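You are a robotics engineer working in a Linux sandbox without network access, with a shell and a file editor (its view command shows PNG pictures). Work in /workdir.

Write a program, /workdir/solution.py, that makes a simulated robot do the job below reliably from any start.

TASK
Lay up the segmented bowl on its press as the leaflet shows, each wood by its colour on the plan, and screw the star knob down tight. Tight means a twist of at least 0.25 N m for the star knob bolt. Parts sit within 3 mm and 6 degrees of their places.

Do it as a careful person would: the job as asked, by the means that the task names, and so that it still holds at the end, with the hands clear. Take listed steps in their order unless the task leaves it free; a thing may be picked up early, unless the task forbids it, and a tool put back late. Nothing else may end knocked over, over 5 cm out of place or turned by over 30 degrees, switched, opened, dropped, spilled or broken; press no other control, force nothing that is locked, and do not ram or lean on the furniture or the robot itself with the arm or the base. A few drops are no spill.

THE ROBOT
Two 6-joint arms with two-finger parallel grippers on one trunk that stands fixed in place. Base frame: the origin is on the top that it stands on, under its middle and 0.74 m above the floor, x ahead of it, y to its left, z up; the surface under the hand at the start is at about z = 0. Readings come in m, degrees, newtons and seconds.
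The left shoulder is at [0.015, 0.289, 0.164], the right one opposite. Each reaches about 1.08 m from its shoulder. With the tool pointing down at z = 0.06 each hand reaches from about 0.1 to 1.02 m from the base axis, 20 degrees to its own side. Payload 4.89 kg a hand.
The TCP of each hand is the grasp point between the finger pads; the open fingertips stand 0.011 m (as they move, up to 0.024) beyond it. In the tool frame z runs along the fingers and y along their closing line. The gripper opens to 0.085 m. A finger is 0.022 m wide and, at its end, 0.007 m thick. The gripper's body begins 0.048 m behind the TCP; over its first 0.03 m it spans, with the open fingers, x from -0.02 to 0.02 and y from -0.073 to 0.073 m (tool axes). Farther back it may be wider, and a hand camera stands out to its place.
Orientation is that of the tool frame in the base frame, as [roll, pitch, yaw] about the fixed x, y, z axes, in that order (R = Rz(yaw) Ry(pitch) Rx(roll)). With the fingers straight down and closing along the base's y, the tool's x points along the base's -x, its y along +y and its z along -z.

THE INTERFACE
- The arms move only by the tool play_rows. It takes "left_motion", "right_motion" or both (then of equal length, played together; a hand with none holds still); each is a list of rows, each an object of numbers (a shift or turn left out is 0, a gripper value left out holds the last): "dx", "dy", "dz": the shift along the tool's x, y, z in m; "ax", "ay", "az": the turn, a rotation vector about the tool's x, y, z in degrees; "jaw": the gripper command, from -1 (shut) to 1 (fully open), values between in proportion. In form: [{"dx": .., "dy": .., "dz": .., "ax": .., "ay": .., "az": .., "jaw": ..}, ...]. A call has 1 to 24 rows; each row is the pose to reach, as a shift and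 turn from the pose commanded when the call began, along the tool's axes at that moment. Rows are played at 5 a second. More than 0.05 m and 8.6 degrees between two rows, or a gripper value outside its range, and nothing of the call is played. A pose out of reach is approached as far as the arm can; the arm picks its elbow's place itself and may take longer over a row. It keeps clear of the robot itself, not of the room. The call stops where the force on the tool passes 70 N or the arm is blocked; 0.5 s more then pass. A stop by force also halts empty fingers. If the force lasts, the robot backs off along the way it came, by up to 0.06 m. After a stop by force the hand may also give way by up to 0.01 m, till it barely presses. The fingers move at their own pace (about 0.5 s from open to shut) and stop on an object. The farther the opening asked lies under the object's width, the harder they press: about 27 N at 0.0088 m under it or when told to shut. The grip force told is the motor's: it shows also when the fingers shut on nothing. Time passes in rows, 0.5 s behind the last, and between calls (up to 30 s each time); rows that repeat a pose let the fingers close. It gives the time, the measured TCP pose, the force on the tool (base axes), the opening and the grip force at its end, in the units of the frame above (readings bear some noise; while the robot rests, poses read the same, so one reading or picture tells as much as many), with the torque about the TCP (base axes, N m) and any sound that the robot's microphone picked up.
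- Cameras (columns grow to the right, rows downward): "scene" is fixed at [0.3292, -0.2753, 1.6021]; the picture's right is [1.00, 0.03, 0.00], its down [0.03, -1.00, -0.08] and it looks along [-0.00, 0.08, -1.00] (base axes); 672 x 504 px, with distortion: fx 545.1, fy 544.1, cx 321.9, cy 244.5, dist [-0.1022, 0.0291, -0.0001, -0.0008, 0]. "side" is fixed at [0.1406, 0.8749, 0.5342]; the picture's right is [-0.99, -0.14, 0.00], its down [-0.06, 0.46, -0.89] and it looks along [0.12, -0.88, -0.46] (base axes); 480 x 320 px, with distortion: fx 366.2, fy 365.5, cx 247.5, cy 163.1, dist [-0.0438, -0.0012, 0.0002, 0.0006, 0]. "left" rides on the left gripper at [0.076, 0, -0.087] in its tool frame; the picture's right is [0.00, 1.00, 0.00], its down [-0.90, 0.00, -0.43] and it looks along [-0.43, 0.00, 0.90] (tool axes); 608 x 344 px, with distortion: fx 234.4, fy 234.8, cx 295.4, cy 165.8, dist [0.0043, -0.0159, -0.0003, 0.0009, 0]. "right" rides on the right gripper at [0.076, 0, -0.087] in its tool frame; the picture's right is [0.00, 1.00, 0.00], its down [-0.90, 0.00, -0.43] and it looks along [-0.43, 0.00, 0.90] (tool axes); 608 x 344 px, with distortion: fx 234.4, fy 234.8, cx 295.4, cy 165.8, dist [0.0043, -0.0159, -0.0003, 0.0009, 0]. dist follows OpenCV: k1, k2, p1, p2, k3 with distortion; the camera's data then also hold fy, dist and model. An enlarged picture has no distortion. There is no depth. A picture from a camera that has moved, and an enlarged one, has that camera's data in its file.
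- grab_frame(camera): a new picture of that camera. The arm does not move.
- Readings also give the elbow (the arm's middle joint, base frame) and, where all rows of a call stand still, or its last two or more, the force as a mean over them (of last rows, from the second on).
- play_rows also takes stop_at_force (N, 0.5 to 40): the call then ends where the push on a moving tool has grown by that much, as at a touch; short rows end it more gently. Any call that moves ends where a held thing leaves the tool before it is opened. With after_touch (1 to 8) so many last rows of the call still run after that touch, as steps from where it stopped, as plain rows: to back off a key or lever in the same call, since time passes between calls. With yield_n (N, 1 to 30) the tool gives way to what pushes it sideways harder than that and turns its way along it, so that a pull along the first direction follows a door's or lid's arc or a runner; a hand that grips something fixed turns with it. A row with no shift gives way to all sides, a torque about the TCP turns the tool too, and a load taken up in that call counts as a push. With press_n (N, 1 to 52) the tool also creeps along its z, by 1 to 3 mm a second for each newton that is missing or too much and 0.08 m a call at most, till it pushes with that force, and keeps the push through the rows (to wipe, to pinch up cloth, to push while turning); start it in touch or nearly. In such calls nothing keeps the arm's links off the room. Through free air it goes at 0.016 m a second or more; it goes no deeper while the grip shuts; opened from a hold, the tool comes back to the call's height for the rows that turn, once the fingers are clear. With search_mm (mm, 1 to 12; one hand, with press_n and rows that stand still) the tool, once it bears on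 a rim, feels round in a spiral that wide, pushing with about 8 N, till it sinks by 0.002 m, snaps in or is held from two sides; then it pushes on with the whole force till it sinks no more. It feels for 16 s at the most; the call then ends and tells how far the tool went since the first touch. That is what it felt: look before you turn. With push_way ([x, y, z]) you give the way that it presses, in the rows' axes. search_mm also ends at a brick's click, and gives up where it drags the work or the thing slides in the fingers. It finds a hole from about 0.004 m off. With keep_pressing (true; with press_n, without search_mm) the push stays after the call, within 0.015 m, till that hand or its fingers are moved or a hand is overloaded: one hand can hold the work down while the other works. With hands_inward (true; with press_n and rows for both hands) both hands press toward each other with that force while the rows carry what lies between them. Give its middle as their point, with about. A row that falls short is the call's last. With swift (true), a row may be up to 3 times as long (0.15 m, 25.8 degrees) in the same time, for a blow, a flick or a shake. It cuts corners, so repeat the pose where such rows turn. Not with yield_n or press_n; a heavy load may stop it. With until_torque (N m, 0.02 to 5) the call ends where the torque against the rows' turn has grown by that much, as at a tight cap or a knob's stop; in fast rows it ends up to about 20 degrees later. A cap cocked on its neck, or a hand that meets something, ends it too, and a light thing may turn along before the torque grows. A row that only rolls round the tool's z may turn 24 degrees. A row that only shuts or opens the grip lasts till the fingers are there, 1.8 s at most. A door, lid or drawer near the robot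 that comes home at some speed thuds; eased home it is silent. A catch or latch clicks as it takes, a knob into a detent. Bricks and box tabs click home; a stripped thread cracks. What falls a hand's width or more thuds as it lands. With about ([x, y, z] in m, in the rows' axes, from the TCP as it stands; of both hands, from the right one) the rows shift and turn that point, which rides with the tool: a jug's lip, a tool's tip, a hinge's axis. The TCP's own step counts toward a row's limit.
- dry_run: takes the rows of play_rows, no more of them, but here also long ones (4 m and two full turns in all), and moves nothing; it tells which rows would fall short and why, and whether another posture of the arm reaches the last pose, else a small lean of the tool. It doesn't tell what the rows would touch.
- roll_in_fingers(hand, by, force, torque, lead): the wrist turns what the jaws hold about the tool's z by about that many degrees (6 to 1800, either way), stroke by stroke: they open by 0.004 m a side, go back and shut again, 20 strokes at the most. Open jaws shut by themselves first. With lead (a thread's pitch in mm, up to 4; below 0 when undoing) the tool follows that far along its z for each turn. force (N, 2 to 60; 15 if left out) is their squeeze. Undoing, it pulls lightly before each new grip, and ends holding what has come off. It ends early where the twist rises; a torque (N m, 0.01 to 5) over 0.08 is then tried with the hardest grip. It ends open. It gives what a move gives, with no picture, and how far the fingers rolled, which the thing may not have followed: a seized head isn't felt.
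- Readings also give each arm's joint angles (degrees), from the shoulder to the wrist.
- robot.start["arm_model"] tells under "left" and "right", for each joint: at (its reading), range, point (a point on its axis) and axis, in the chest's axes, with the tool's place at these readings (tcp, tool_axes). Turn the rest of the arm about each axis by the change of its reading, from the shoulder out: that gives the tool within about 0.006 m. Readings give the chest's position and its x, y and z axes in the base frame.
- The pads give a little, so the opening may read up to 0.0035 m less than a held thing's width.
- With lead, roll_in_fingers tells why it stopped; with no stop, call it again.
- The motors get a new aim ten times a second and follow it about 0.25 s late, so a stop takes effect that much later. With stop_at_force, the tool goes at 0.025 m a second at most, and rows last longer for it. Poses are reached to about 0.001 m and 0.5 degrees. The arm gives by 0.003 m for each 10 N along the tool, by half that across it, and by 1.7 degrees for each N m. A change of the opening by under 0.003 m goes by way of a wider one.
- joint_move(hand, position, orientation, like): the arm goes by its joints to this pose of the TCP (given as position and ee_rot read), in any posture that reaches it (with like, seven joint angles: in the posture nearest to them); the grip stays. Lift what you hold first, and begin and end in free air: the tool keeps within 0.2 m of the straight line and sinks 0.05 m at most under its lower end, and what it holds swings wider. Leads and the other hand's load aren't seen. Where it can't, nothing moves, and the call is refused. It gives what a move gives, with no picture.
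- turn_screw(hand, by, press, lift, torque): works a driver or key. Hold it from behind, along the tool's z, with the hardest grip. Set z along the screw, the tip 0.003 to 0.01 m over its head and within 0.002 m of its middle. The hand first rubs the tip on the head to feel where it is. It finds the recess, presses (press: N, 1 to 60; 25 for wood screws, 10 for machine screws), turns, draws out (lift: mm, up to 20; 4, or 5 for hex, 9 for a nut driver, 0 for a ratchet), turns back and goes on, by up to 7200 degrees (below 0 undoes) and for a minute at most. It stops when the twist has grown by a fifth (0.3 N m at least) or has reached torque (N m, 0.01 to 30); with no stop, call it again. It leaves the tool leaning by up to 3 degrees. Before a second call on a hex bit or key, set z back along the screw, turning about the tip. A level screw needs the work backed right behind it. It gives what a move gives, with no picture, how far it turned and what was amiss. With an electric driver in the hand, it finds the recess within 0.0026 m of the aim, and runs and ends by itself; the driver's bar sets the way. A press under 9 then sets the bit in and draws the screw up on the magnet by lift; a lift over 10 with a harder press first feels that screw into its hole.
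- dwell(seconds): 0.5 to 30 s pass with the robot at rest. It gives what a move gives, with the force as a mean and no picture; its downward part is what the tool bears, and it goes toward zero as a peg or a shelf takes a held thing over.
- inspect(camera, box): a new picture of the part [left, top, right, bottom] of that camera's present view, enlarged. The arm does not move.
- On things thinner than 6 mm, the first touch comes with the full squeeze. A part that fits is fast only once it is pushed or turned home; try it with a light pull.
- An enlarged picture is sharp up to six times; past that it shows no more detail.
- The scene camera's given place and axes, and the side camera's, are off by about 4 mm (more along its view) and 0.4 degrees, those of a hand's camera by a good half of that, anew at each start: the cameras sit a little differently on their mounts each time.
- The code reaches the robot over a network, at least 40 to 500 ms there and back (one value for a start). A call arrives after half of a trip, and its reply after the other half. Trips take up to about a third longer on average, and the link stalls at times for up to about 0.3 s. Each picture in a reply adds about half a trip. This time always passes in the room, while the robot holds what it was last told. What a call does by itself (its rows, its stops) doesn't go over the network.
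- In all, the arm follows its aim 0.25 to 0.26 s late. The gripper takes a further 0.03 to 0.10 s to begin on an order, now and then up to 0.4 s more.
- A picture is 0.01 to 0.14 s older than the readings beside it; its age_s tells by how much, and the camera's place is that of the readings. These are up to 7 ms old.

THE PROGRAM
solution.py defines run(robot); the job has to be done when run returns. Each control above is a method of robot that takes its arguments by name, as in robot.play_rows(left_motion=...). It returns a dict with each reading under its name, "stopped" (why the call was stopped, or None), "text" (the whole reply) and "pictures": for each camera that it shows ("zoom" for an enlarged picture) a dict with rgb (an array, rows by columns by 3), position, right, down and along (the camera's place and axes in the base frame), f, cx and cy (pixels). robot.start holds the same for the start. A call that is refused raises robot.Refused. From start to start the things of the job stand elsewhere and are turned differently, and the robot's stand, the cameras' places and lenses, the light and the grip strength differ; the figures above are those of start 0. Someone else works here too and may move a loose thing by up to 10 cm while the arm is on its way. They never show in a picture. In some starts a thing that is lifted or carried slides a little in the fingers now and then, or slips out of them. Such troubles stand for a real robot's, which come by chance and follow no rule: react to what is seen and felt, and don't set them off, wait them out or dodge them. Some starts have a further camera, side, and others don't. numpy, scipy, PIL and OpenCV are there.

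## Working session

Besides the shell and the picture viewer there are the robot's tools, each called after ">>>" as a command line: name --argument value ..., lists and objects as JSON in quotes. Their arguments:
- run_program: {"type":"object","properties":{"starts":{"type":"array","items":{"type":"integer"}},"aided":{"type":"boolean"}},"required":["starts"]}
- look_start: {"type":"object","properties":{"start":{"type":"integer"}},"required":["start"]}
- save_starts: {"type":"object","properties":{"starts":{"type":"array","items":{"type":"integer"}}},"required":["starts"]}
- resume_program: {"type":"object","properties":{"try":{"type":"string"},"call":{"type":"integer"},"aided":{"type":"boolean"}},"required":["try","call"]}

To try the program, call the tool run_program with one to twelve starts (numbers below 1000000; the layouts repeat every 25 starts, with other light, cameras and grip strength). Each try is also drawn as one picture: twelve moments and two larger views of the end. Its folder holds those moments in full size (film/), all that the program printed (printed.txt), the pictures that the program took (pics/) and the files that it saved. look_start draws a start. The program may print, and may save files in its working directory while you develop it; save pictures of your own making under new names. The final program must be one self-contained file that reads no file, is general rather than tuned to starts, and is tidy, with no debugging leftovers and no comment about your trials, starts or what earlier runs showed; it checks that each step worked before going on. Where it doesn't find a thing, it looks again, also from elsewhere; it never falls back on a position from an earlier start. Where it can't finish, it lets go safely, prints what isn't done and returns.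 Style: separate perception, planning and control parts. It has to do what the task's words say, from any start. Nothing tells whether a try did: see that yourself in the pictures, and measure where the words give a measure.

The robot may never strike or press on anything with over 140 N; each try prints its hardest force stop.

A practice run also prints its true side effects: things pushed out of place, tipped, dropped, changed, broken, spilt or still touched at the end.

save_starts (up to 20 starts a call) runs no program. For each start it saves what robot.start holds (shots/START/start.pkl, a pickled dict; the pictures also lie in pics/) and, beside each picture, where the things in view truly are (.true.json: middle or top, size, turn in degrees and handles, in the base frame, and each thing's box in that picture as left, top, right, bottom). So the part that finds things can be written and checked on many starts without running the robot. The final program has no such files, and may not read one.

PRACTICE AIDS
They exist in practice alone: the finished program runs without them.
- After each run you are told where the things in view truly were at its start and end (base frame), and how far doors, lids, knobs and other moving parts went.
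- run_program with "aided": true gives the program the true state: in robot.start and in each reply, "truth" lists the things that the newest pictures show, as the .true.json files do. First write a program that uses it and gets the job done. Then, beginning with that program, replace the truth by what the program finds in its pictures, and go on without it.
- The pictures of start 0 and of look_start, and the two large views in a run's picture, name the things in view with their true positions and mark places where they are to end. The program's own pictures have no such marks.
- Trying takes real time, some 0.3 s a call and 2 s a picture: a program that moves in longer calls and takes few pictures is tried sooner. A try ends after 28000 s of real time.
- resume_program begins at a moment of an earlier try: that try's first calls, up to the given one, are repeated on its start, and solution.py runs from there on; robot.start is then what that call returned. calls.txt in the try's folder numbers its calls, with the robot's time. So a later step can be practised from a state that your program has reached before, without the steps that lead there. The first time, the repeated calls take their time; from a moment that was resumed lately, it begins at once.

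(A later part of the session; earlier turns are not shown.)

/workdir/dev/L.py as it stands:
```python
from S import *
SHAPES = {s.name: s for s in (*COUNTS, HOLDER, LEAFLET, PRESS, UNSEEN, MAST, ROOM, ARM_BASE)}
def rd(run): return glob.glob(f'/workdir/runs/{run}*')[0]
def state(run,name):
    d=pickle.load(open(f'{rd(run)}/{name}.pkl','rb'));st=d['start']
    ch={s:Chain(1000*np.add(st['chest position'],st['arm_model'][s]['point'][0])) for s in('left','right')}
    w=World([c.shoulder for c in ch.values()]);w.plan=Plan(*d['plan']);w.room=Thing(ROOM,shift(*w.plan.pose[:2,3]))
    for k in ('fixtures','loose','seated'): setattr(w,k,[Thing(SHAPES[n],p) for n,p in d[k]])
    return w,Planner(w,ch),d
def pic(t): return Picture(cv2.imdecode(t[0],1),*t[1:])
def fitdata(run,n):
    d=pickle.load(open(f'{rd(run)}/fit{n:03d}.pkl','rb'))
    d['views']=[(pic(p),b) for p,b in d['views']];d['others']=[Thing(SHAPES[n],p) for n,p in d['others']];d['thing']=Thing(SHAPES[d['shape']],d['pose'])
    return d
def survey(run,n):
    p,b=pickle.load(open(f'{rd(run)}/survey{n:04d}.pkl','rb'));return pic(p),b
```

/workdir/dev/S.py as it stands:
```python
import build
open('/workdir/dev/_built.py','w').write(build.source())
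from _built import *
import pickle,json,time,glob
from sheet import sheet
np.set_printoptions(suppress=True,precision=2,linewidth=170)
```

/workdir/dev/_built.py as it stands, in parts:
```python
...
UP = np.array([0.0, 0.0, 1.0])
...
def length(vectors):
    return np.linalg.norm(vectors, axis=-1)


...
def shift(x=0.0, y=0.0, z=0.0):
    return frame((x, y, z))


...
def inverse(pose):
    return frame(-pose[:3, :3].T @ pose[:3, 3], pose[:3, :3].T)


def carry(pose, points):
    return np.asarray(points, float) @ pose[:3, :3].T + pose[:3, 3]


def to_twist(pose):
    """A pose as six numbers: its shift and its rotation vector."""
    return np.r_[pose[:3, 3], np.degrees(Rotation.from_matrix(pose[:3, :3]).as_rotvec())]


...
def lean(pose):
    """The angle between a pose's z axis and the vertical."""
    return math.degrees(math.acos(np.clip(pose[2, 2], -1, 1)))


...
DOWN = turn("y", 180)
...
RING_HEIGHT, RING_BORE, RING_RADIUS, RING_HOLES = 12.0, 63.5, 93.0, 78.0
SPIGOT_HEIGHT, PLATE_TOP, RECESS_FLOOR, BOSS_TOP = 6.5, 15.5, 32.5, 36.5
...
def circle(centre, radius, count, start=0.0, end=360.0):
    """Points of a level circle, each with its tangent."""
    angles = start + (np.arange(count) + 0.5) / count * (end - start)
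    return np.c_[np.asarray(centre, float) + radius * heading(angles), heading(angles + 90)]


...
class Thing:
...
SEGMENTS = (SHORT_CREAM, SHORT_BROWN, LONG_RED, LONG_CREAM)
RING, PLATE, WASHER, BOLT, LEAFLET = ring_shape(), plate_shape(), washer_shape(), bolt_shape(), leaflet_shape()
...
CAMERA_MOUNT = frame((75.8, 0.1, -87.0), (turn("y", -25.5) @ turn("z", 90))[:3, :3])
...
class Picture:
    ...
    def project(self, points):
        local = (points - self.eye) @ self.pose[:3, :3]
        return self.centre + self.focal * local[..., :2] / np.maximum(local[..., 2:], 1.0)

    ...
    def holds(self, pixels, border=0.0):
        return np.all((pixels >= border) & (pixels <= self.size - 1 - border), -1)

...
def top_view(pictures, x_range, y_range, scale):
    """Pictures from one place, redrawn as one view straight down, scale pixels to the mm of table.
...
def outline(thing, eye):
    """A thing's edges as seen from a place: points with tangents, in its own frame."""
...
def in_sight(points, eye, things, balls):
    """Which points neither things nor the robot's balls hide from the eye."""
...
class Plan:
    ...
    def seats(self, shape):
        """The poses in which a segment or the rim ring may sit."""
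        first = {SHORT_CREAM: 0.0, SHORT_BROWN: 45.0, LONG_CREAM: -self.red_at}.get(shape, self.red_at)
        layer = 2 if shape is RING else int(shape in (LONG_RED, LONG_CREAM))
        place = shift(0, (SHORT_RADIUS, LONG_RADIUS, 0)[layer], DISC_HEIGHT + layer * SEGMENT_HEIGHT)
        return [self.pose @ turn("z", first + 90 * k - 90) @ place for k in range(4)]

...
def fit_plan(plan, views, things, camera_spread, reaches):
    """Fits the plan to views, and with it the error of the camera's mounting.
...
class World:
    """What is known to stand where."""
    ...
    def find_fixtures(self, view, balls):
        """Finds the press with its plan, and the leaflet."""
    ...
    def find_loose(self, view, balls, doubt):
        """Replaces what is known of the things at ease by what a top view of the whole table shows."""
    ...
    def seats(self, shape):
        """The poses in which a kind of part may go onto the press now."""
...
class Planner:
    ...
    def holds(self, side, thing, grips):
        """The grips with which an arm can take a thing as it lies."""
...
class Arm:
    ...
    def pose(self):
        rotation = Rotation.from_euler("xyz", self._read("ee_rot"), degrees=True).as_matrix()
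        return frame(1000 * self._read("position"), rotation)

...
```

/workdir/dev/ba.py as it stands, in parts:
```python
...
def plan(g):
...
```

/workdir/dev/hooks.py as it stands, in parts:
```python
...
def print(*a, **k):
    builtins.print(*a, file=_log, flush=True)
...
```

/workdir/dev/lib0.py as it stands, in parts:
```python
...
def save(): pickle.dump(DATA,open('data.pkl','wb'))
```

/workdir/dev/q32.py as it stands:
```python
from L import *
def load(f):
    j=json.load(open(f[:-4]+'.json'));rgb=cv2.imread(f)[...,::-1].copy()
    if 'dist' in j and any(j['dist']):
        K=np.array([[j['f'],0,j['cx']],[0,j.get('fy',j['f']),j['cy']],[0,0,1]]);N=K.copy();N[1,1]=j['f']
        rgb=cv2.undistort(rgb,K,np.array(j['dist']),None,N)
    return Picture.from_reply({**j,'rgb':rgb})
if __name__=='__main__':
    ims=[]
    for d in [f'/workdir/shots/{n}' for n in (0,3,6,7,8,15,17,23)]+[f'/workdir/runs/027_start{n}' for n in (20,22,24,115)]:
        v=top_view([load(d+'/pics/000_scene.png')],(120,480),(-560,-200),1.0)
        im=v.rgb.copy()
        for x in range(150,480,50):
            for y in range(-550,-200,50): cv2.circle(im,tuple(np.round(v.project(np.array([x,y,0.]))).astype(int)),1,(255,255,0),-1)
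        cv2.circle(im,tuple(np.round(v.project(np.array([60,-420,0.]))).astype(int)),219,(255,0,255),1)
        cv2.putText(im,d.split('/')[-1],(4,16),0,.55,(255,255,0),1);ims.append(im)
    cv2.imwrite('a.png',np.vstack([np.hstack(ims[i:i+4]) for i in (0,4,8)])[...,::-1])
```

View /workdir/dev/a.png

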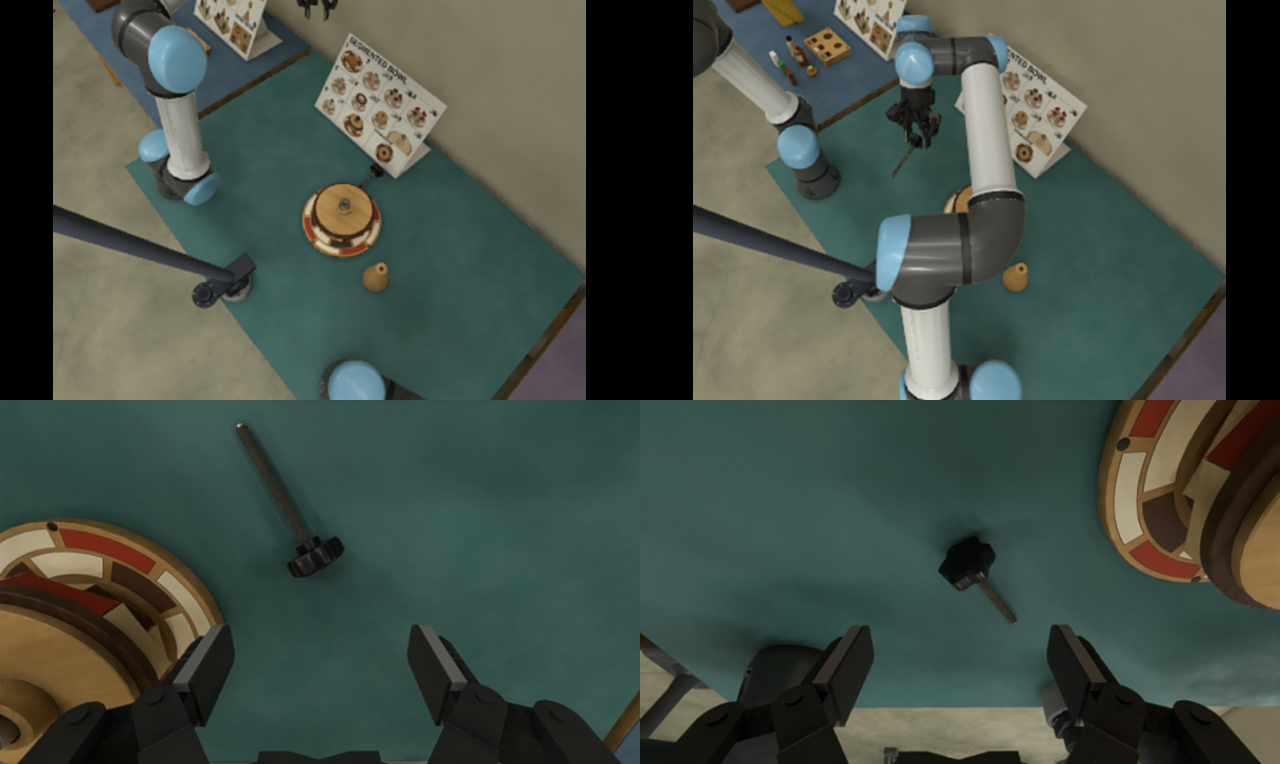

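```bash
cd /workdir/dev; cat > q34.py <<'E'
from q32 import *
d='/workdir/runs/027_start102/pics/'
import os
fs=sorted(f for f in os.listdir(d) if f.endswith('zoom.png'))
tiles=[load(d+f) for f in fs[:9]]
v=top_view(tiles,(-110,860),(-810,710),1.0)
w=World([np.array([60,420,0.]),np.array([60,-420,0.])]);w.find_fixtures(v,np.zeros((0,4))+0 if 0 else np.array([[0,0,-500,1.]]))
print(to_twist(w.plan.pose))
segs=[Thing(s,p) for s in SEGMENTS for p in w.plan.seats(s)]+[Thing(RING,w.plan.seats(RING)[0])]
segs.append(Thing(PLATE,segs[-1].pose@shift(z=RING_HEIGHT-SPIGOT_HEIGHT)))
ims=[]
for n in (657,660,686,695):
    p=load(d+f'{n}_zoom.png')
    pl,e,s=fit_plan(w.plan,[(p,np.array([[0,0,-500,1.]]))],segs,np.zeros(6),(8,4,2))
    print(n,to_twist(inverse(w.plan.pose)@pl.pose),s)
    T=pl.pose@inverse(w.plan.pose)
    S=[Thing(t.shape,T@t.pose) for t in segs]
    k=3;im=cv2.resize(p.rgb,None,fx=k,fy=k,interpolation=cv2.INTER_CUBIC);im=(255*(im/255.)**0.6).astype(np.uint8)
    U=[]
    for t in S:
        P=carry(t.pose,outline(t,p.eye)[:,:3]);u=p.project(P[in_sight(P,p.eye,S,np.array([[0,0,-500,1.]]))]);U.append(u)
        for q in u:
            if abs(q).max()<3000: cv2.circle(im,tuple(np.round((q+.5)*k).astype(int)),2,(0,255,255),-1)
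    U=np.vstack(U);U=U[p.holds(U,0)]
    if not len(U): continue
    c=(U.mean(0)*k).astype(int);x0=int(np.clip(c[0]-400,0,im.shape[1]-800));y0=int(np.clip(c[1]-350,0,im.shape[0]-700))
    ims.append(im[y0:y0+700,x0:x0+800])
while len(ims)<4: ims.append(ims[0]*0)
cv2.imwrite('a.png',np.vstack([np.hstack(ims[:2]),np.hstack(ims[2:])])[...,::-1])
E
OMP_NUM_THREADS=1 python q34.py
```

```text
[386.04 -50.29   0.     0.     0.    -0.51]
657 [-3.67  0.47  0.    0.    0.    0.57] 0.62
660 [-6.23  3.91  0.    0.    0.   -4.28] 0.5503355704697986
686 [0. 0. 0. 0. 0. 0.] 0.0
695 [0. 0. 0. 0. 0. 0.] 0.0
```

View /workdir/dev/a.png

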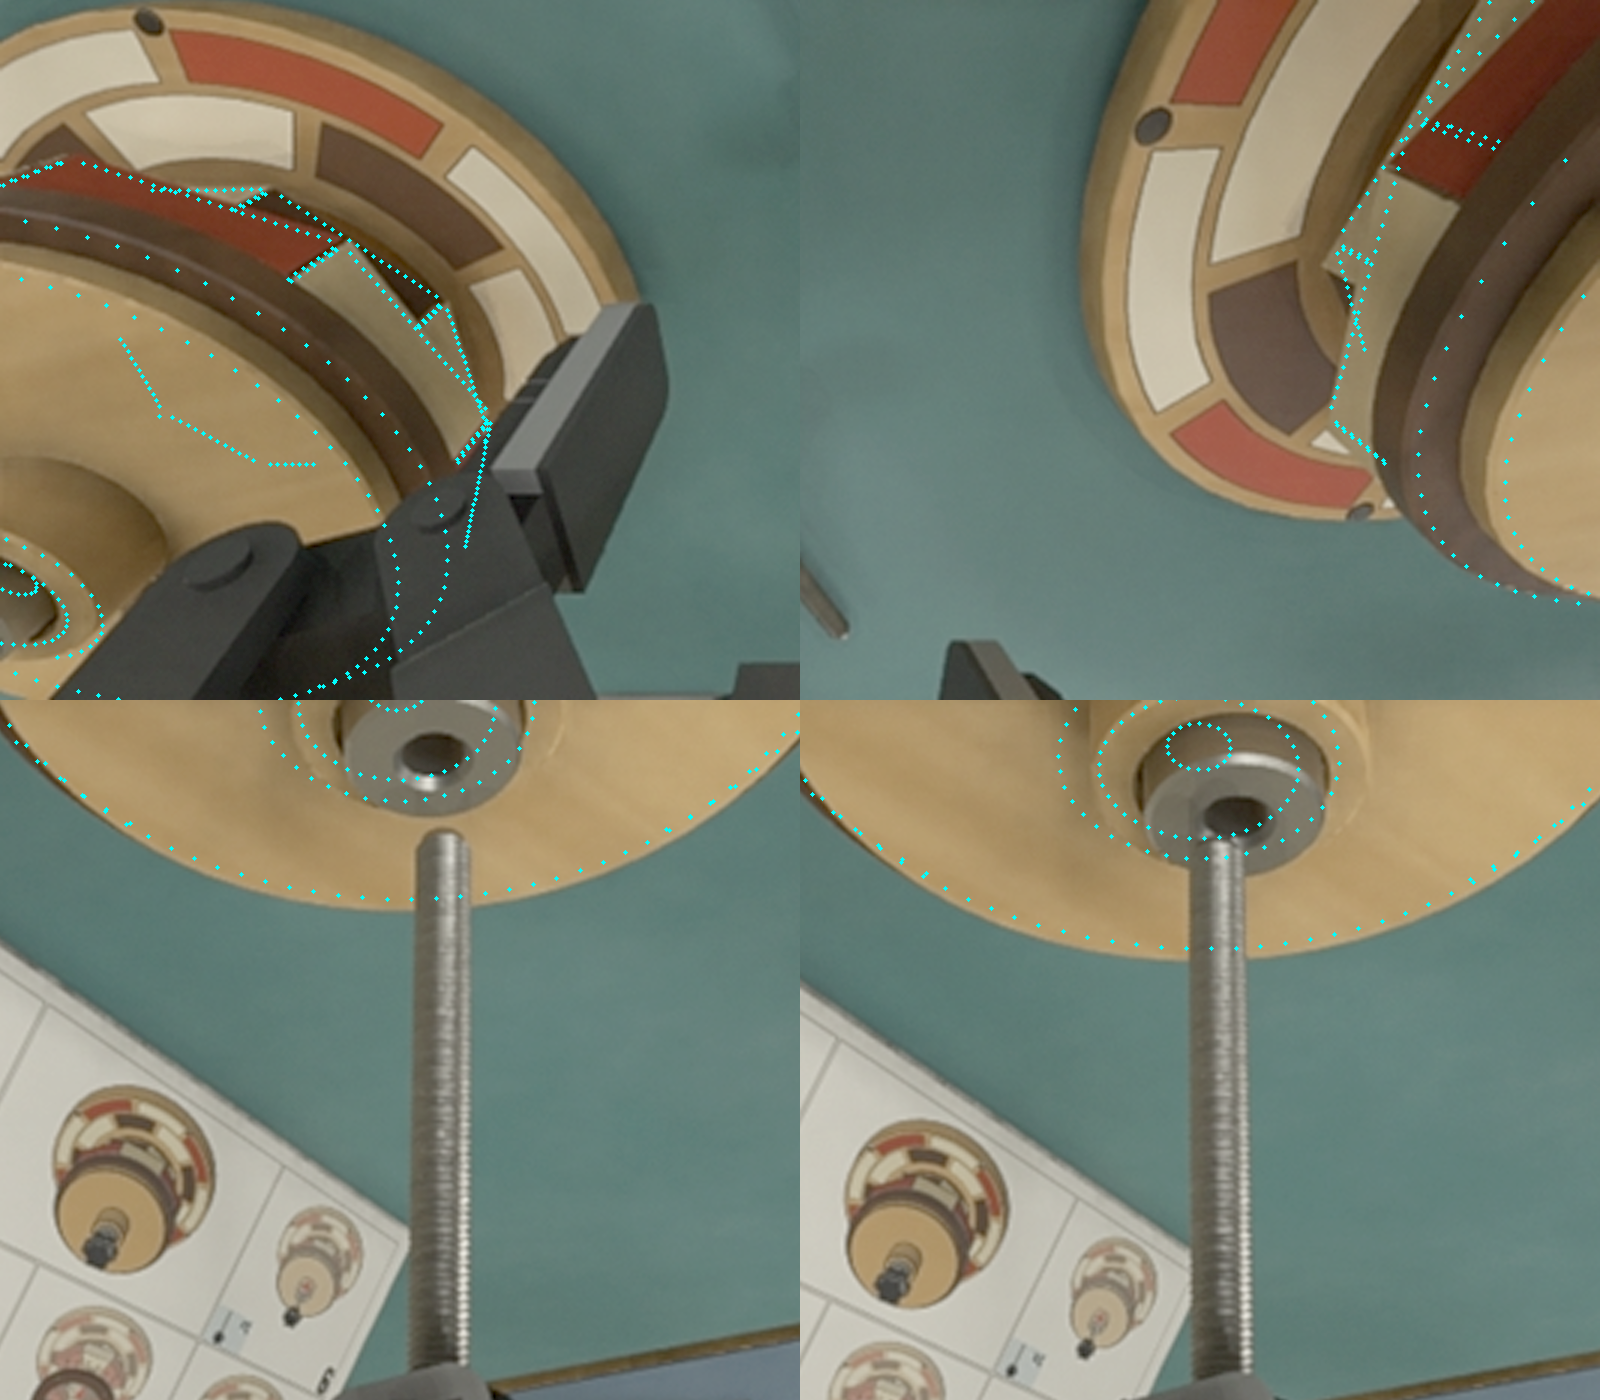

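```bash
cd /workdir/dev; ls /workdir/shots | tr '\n' ' '; cat q31.py; ls /workdir/shots/2 /workdir/shots/2/pics; python -c "
import json;d=json.load(open('/workdir/shots/2/pics/000_scene.true.json'));print(type(d));print(str(d)[:3000])"; ls -d /workdir/runs/*start2 /workdir/runs/*start77 /workdir/runs/*start27 /workdir/runs/*start52
```

```text
0 1 10 11 12 13 14 15 16 17 18 19 2 23 3 4 5 6 7 8 9 from L import *
import os
seen={}
for d in sorted(glob.glob('/workdir/runs/0[12]*_start*')):
    st=sorted(glob.glob(d+'/state0*.pkl'))
    n=int(d.split('start')[-1])%25
    if not st or n in seen: continue
    s=pickle.load(open(st[0],'rb'))
    if len(s['loose'])<21: continue
    h=[p for nm,p in s['loose'] if nm=='bolt holder']
    if h: seen[n]=(h[0][:2,3],s['plan'][0][:2,3])
for n,(h,p) in sorted(seen.items()):
    r=h-(60,-420); print(n,h.round(),'from right base',round(length(r)),round(bearing(r)),'press',p.round())
/workdir/shots/2:
pics
start.pkl

/workdir/shots/2/pics:
000_left.json
000_left.png
000_left.true.json
000_right.json
000_right.png
000_right.true.json
000_scene.json
000_scene.png
000_scene.true.json
000_side.json
000_side.png
000_side.true.json
<class 'dict'>
{'time_s': 0.0, 'things': [{'name': 'short cream segment', 'centre': [0.087, 0.162, 0.016], 'size': [0.059, 0.028, 0.031], 'yaw': 22.0, 'tilt': 0, 'foot_top_z': [0.0, 0.031], 'box': [218, 305, 237, 329]}, {'name': 'short brown segment', 'centre': [0.252, 0.201, 0.016], 'size': [0.059, 0.028, 0.031], 'yaw': 55.0, 'tilt': 0, 'foot_top_z': [0.0, 0.031], 'box': [255, 252, 270, 276]}, {'name': 'short cream segment', 'centre': [0.117, 0.292, 0.016], 'size': [0.059, 0.028, 0.031], 'yaw': -84.0, 'tilt': 0, 'foot_top_z': [0.0, 0.031], 'box': [201, 277, 214, 287]}, {'name': 'short brown segment', 'centre': [0.362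, 0.24, 0.016], 'size': [0.059, 0.028, 0.031], 'yaw': -92.0, 'tilt': 0, 'foot_top_z': [0.0, 0.031], 'box': [273, 214, 294, 235]}, {'name': 'short cream segment', 'centre': [0.16, 0.197, 0.016], 'size': [0.059, 0.028, 0.031], 'yaw': -95.0, 'tilt': 0, 'foot_top_z': [0.0, 0.031], 'box': [230, 276, 252, 299]}, {'name': 'short brown segment', 'centre': [0.315, 0.17, 0.016], 'size': [0.059, 0.028, 0.031], 'yaw': -88.0, 'tilt': 0, 'foot_top_z': [0.0, 0.031], 'box': [281, 242, 302, 263]}, {'name': 'short cream segment', 'centre': [0.231, 0.071, 0.016], 'size': [0.059, 0.028, 0.031], 'yaw': -129.0, 'tilt': 0, 'foot_top_z': [0.0, 0.031], 'box': [289, 286, 304, 312]}, {'name': 'long red segment', 'centre': [0.42, 0.149, 0.016], 'size': [0.069, 0.03, 0.031], 'yaw': -93.0, 'tilt': 0, 'foot_top_z': [0.0, 0.031], 'box': [312, 217, 337, 242]}, {'name': 'long cream segment', 'centre': [0.531, 0.211, 0.011], 'size': [0.069, 0.03, 0.022], 'yaw': 151.0, 'tilt': 0, 'foot_top_z': [0.0, 0.022], 'box': [323, 182, 347, 201]}, {'name': 'long red segment', 'centre': [0.432, 0.338, 0.016], 'size': [0.069, 0.03, 0.031], 'yaw': -110.0, 'tilt': 0, 'foot_top_z': [0.0, 0.031], 'box': [264, 174, 283, 198]}, {'name': 'long cream segment', 'centre': [0.373, 0.336, 0.011], 'size': [0.069, 0.03, 0.022], 'yaw': -93.0, 'tilt': 0, 'foot_top_z': [0.0, 0.022], 'box': [248, 189, 272, 212]}, {'name': 'long red segment', 'centre': [0.575, 0.128, 0.016], 'size': [0.069, 0.03, 0.031], 'yaw': -84.0, 'tilt': 0, 'foot_top_z': [0.0, 0.031], 'box': [357, 185, 381, 207]}, {'name': 'long cream segment', 'centre': [0.44, 0.24, 0.011], 'size': [0.069, 0.03, 0.022], 'yaw': -85.0, 'tilt': 0, 'foot_top_z': [0.0, 0.022], 'box': [292, 194, 316, 217]}, {'name': 'long red segment', 'centre': [0.52, 0.115, 0.016], 'size': [0.069, 0.03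, 0.031], 'yaw': -82.0, 'tilt': 0, 'foot_top_z': [0.0, 0.031], 'box': [347, 201, 372, 223]}, {'name': 'long cream segment', 'centre': [0.556, 0.331, 0.011], 'size': [0.069, 0.03, 0.022], 'yaw': -141.0, 'tilt': 0, 'foot_top_z': [0.0, 0.022], 'box': [300, 148, 312, 173]}, {'name': 'brown rim ring', 'centre': [0.559, -0.259, 0.006], 'size': [0.186, 0.186, 0.012], 'yaw': 172.0, 'tilt': 0, 'foot_top_z': [0.0, 0.012], 'box': [446, 255, 504, 325]}]}
/workdir/runs/009_start2
/workdir/runs/019_start2
/workdir/runs/020_start2
/workdir/runs/025_start77ls: cannot access '/workdir/runs/*start27': No such file or directory
ls: cannot access '/workdir/runs/*start52': No such file or directory
```

```bash
cd /workdir/dev; cat > q35.py <<'E'
from L import *
import os
seen={}
for d in sorted(glob.glob('/workdir/runs/0[12]*')):
    s=int(d.split('start')[1]); st=sorted(glob.glob(d+'/state0*'))
    if not st: continue
    try: w,P,v=state(d.split('/')[-1]+'',st[0].split('/')[-1][:-4]) if rd(d.split('/')[-1])==d else (None,)*3
    except Exception as e: continue
    if w is None or w.seated: continue
    out=[]
    for t in w.loose:
        r=length(carry(t.pose,t.shape.skin)[:,:2]-w.plan.pose[:2,3]).min()
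        if r<126: out.append(f'{t.shape.name} {r:.0f}')
    seen.setdefault(s%25,[]).append((s,out))
for k in sorted(seen): print(k,seen[k][-3:])
E
OMP_NUM_THREADS=1 python q35.py
```

```text
0 [(0, []), (75, [])]
1 [(1, ['star knob bolt 120']), (1, ['star knob bolt 121', 'long cream segment 17', 'short cream segment 78', 'long red segment 76']), (51, ['star knob bolt 123'])]
2 [(2, ['star knob bolt 103']), (77, ['star knob bolt 113'])]
3 [(28, []), (3, []), (53, [])]
4 [(4, ['star knob bolt 110']), (79, ['star knob bolt 103'])]
5 [(5, ['star knob bolt 120']), (30, ['star knob bolt 121']), (80, ['star knob bolt 118'])]
6 [(6, []), (56, [])]
7 [(7, []), (82, [])]
8 [(8, []), (58, [])]
9 [(9, []), (84, [])]
10 [(60, [])]
11 [(36, []), (61, []), (86, [])]
12 [(37, [])]
13 [(13, []), (63, []), (88, [])]
14 [(14, []), (64, [])]
15 [(40, []), (90, [])]
16 [(16, []), (66, [])]
17 [(17, []), (67, [])]
18 [(18, []), (68, []), (93, [])]
19 [(44, []), (69, [])]
```

```bash
cd /workdir/dev; cat > q34.py <<'E'
from q32 import *
d='/workdir/runs/027_start102/pics/'
import os
fs=sorted(f for f in os.listdir(d) if f.endswith('zoom.png'))
sc=[f for f in fs if json.load(open(d+f[:-4]+'.json'))['position'][2]>1.2]
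print(sc[::9])
ims=[]
B=np.array([[0,0,-500,1.]])
for k in range(0,len(sc),9):
    tiles=[load(d+f) for f in sc[k:k+9]]
    v=top_view(tiles,(-110,860),(-810,710),1.0)
    if k==0:
        w=World([np.array([60,420,0.]),np.array([60,-420,0.])]);w.find_fixtures(v,B);w.find_loose(v,B,18)
        b=[t for t in w.loose if t.shape is BOLT][0];print('tip',length(carry(b.pose,np.array([0,0,-104.]))[:2]-w.plan.pose[:2,3]))
    c=w.plan.pose[:2,3]
    v2=top_view(tiles,(c[0]-130,c[0]+260),(c[1]-160,c[1]+160),0.6);ims.append(v2.rgb)
im=np.hstack(ims)
z=[cv2.resize(load(d+f'{n}_zoom.png').rgb,None,fx=im.shape[1]/3/608,fy=im.shape[1]/3/608) for n in (577,579,584)]
z=np.hstack(z);z=cv2.resize(z,(im.shape[1],z.shape[0]))
cv2.imwrite('a.png',np.vstack([im,z])[...,::-1])
E
OMP_NUM_THREADS=1 python q34.py
```

```text
[]Traceback (most recent call last):
  File "/workdir/dev/q34.py", line 17, in <module>
    im=np.hstack(ims)
    return _nx.concatenate(arrs, 1, dtype=dtype, casting=casting)
           ~~~~~~~~~~~~~~~^^^^^^^^^^^^^^^^^^^^^^^^^^^^^^^^^^^^^^^
ValueError: need at least one array to concatenate
```

View /workdir/dev/a.png

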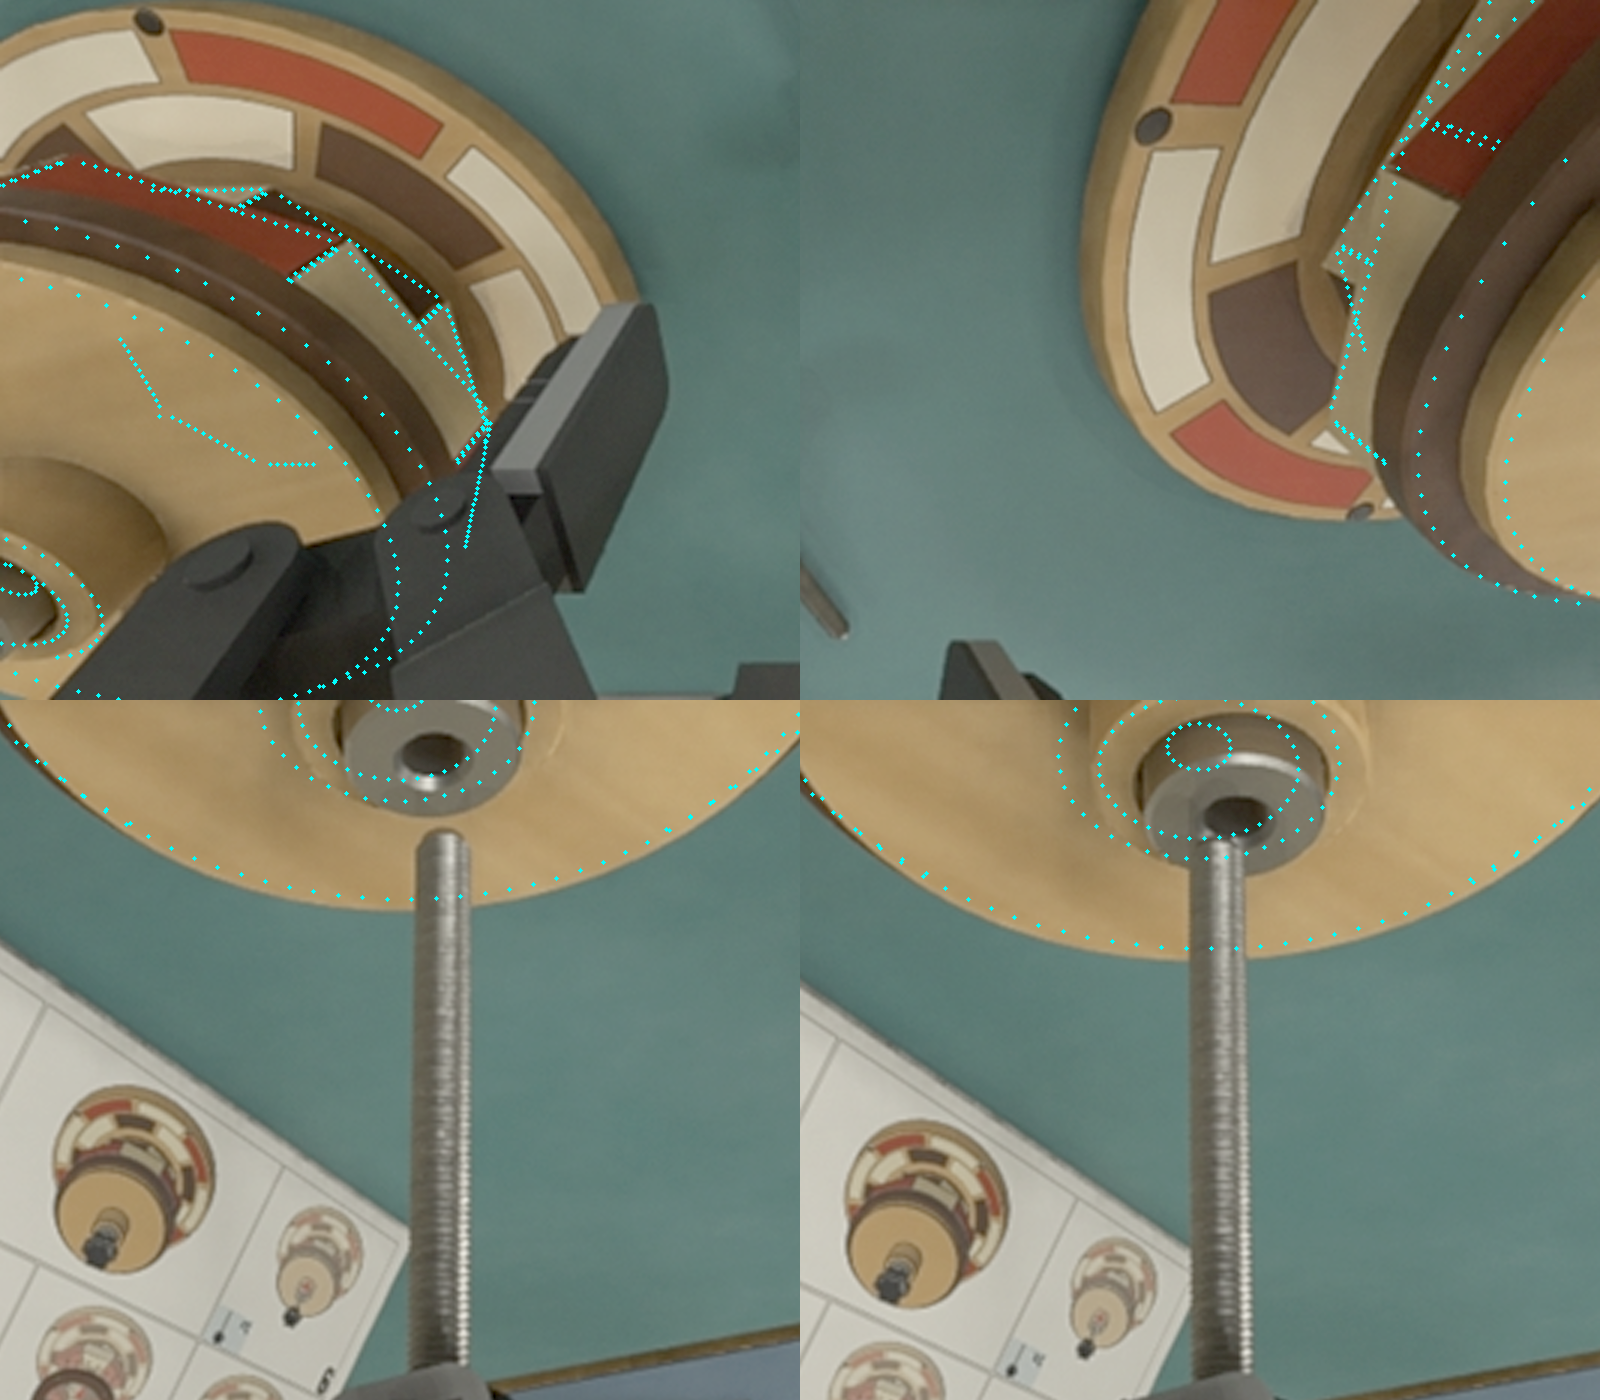

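```bash
cd /workdir/dev; cat /workdir/runs/027_start102/pics/643_zoom.json; sed -i "s/\['position'\]\[2\]>1.2/['position'][2]>0.9/" q34.py; OMP_NUM_THREADS=1 python q34.py
```

```text
{"position": [-0.019, -0.3537, 1.1081], "right": [0.7545, -0.6563, 0.0], "down": [-0.5785, -0.6651, -0.4721], "along": [0.3098, 0.3562, -0.8815], "f": 1257.8, "cx": 914.2, "cy": 694.1, "age_s": 0.025}['011_zoom.png', '326_zoom.png', '643_zoom.png']
tip 107.51596573408659
```

View /workdir/dev/a.png

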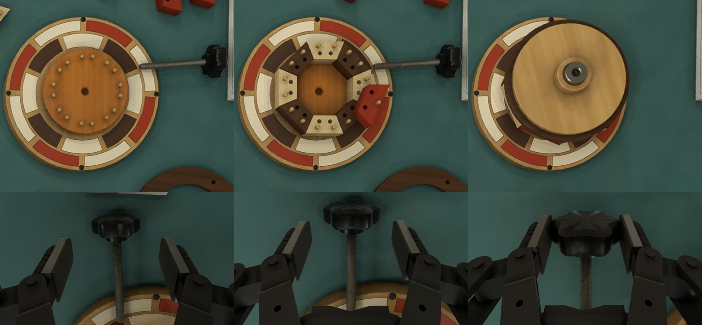

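```bash
cd /workdir/dev; cat > q36.py <<'E'
from q32 import *
d='/workdir/runs/027_start102/pics/'
for n in (577,579,584):
    p=load(d+f'{n}_zoom.png');T=p.pose@inverse(CAMERA_MOUNT);print(n,T[:3,3].round(1),'z axis',T[:3,2].round(2),'lean',round(lean(T@DOWN)))
p=load(d+'579_zoom.png');T=p.pose@inverse(CAMERA_MOUNT)
tip=np.array([386+104.5,-50+25,23.])
for back in (0,15,30,45,60):
    q=tip+10*UP-back*T[:3,2];print(back,'tip radius',round(length(q[:2]-(386,-50))),'z',round(q[2]))
E
OMP_NUM_THREADS=1 python q36.py
```

```text
577 [581.9   1.2 105.2] z axis [ 0.28  0.01 -0.96] lean 16
579 [578.8   1.4  66.8] z axis [ 0.27  0.02 -0.96] lean 16
584 [558.6 150.8  81.4] z axis [ 0.41  0.   -0.91] lean 24
0 tip radius 107 z 33
15 tip radius 103 z 47
30 tip radius 99 z 62
45 tip radius 95 z 76
60 tip radius 91 z 91
```

```bash
cd /workdir/dev; OMP_NUM_THREADS=1 python q31.py; cat > q37.py <<'E'
from q32 import *
C={}
for d in sorted(glob.glob('/workdir/runs/0*_start*'))+sorted(glob.glob('/workdir/shots/*')):
    f=d+'/pics/000_scene.json'
    try: j=json.load(open(f))
    except Exception: continue
    C[d.split('start')[-1].split('/')[-1]]=np.array(j['position'])*1000
C=np.array(list(C.values()));np.save('cams.npy',C)
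print(len(C));print(C[np.argsort(C[:,0])].round().astype(int).tolist())
E
OMP_NUM_THREADS=1 python q37.py; grep -h "knob gap" /workdir/runs/02[035]*/log.txt | awk '/turned/{printf "%.0f/%.1f ", $2,$5} !/turned/{printf "[%.1f] ", $3}'; python - <<'E'
import pickle
for n in (0,15,23):
    s=pickle.load(open(f'/workdir/shots/{n}/start.pkl','rb'));print(s['chest position'],s['arm_model']['right']['point'][0],s['arm_model']['right']['range'],s['right_joint angles'],s['left_joint angles'])
E
```

```text
0 [ 328. -353.] from right base 277 14 press [ 380. -150.]
1 [ 326. -251.] from right base 315 32 press [380. -50.]
2 [ 326. -256.] from right base 312 32 press [380. -50.]
3 [ 272. -305.] from right base 241 28 press [ 330. -100.]
4 [ 323. -252.] from right base 312 33 press [380. -50.]
5 [ 324. -254.] from right base 312 32 press [380. -50.]
6 [ 328. -353.] from right base 276 14 press [ 380. -150.]
7 [ 273. -307.] from right base 241 28 press [ 330. -100.]
8 [ 327. -353.] from right base 275 14 press [ 380. -150.]
9 [ 324. -253.] from right base 312 32 press [380. -50.]
10 [ 325. -254.] from right base 313 32 press [380. -50.]
11 [ 325. -152.] from right base 377 45 press [380.  50.]
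12 [ 326. -253.] from right base 314 32 press [380. -50.]
13 [ 324. -253.] from right base 313 32 press [380. -50.]
14 [ 327. -254.] from right base 314 32 press [380. -50.]
15 [ 260. -339.] from right base 215 22 press [ 380. -150.]
16 [ 326. -253.] from right base 315 32 press [380. -50.]
17 [ 327. -354.] from right base 275 14 press [ 380. -150.]
18 [ 326. -254.] from right base 314 32 press [380. -50.]
19 [ 328. -252.] from right base 316 32 press [380. -50.]
60
[[-173, -382, 1453], [-129, -121, 1182], [-115, -123, 1142], [-107, -129, 1191], [-102, -99, 1154], [-98, -250, 1508], [-72, -125, 1102], [-70, -138, 1127], [-68, -108, 1181], [-48, -270, 1478], [-45, -88, 1228], [-40, 79, 1158], [-35, 16, 1198], [-19, -95, 1184], [-19, -354, 1108], [2, -136, 1152], [2, -15, 1213], [10, -281, 1233], [28, -111, 1208], [35, -103, 1229], [38, -114, 1212], [41, -12, 1197], [44, -151, 1191], [45, -193, 1147], [52, -383, 1198], [53, -20, 1171], [55, 108, 1148], [71, 84, 1116], [71, 64, 1165], [71, -161, 1203], [71, -28, 1268], [75, -205, 1180], [76, -430, 1201], [80, 134, 1200], [82, -129, 1154], [83, -127, 1192], [89, -77, 1238], [90, -234, 1152], [92, -97, 1214], [99, -96, 1240], [100, 167, 1166], [102, -52, 1206], [104, -129, 1184], [105, 66, 1233], [112, -167, 1244], [112, 103, 1187], [113, 46, 1241], [119, -162, 1180], [119, -384, 1155], [125, -36, 1212], [126, 6, 1192], [130, -79, 1185], [131, 269, 1160], [145, 74, 1173], [187, -200, 1251], [253, -154, 1190], [329, -275, 1602], [333, -295, 1580], [480, -204, 1226], [700, 108, 1174]]
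[5.9] 1898/-1.8 [5.9] 1894/-2.0 [5.6] 1887/-2.4 [5.9] 1886/-2.1 [5.7] 1901/-1.9 [6.2] 1907/-1.6 [5.7] 1901/-2.1 [5.6] 1897/-2.3 [6.1] 1905/-2.2 [5.7] 1889/-2.2 [5.6] 1898/-2.1 [5.5] 1900/-2.3 [6.0] 1885/-1.8 [6.0] 1898/-1.7 [5.5] 1894/-2.3 [6.0] 1897/-1.7 [5.8] 1892/-2.0 [5.9] 1897/-1.9 [6.1] 1902/-2.0 [5.6] 1887/-2.3 [5.6] 1901/-2.3 [-0.0, -0.0, 0.164] [0.06, -0.42, 0.0] [[-170.0, 170.0], [-95.0, 112.0], [0.0, 0.0], [2.0, 164.0], [-66.0, 273.0], [-170.0, 170.0], [-175.0, 175.0]] [0.8, -8.6, 0.0, 97.5, 88.9, 90.0, 0.8] [18.9, 10.1, 0.0, 86.4, 96.4, 90.0, 18.9]
[0.0, -0.0001, 0.1642] [0.06, -0.42, 0.0] [[-170.0, 170.0], [-95.0, 112.0], [0.0, 0.0], [2.0, 164.0], [-66.0, 273.0], [-170.0, 170.0], [-175.0, 175.0]] [-13.0, -9.2, 0.0, 102.5, 93.3, 90.1, -13.0] [14.7, 17.5, 0.0, 81.8, 99.3, 90.0, 14.7]
[-0.0, -0.0001, 0.164] [0.06, -0.42, 0.0] [[-170.0, 170.0], [-95.0, 112.0], [0.0, 0.0], [2.0, 164.0], [-66.0, 273.0], [-170.0, 170.0], [-175.0, 175.0]] [-10.8, -4.8, 0.0, 108.2, 103.5, 90.0, -10.8] [17.9, 9.1, 0.0, 88.5, 97.6, 90.0, 17.9]
```

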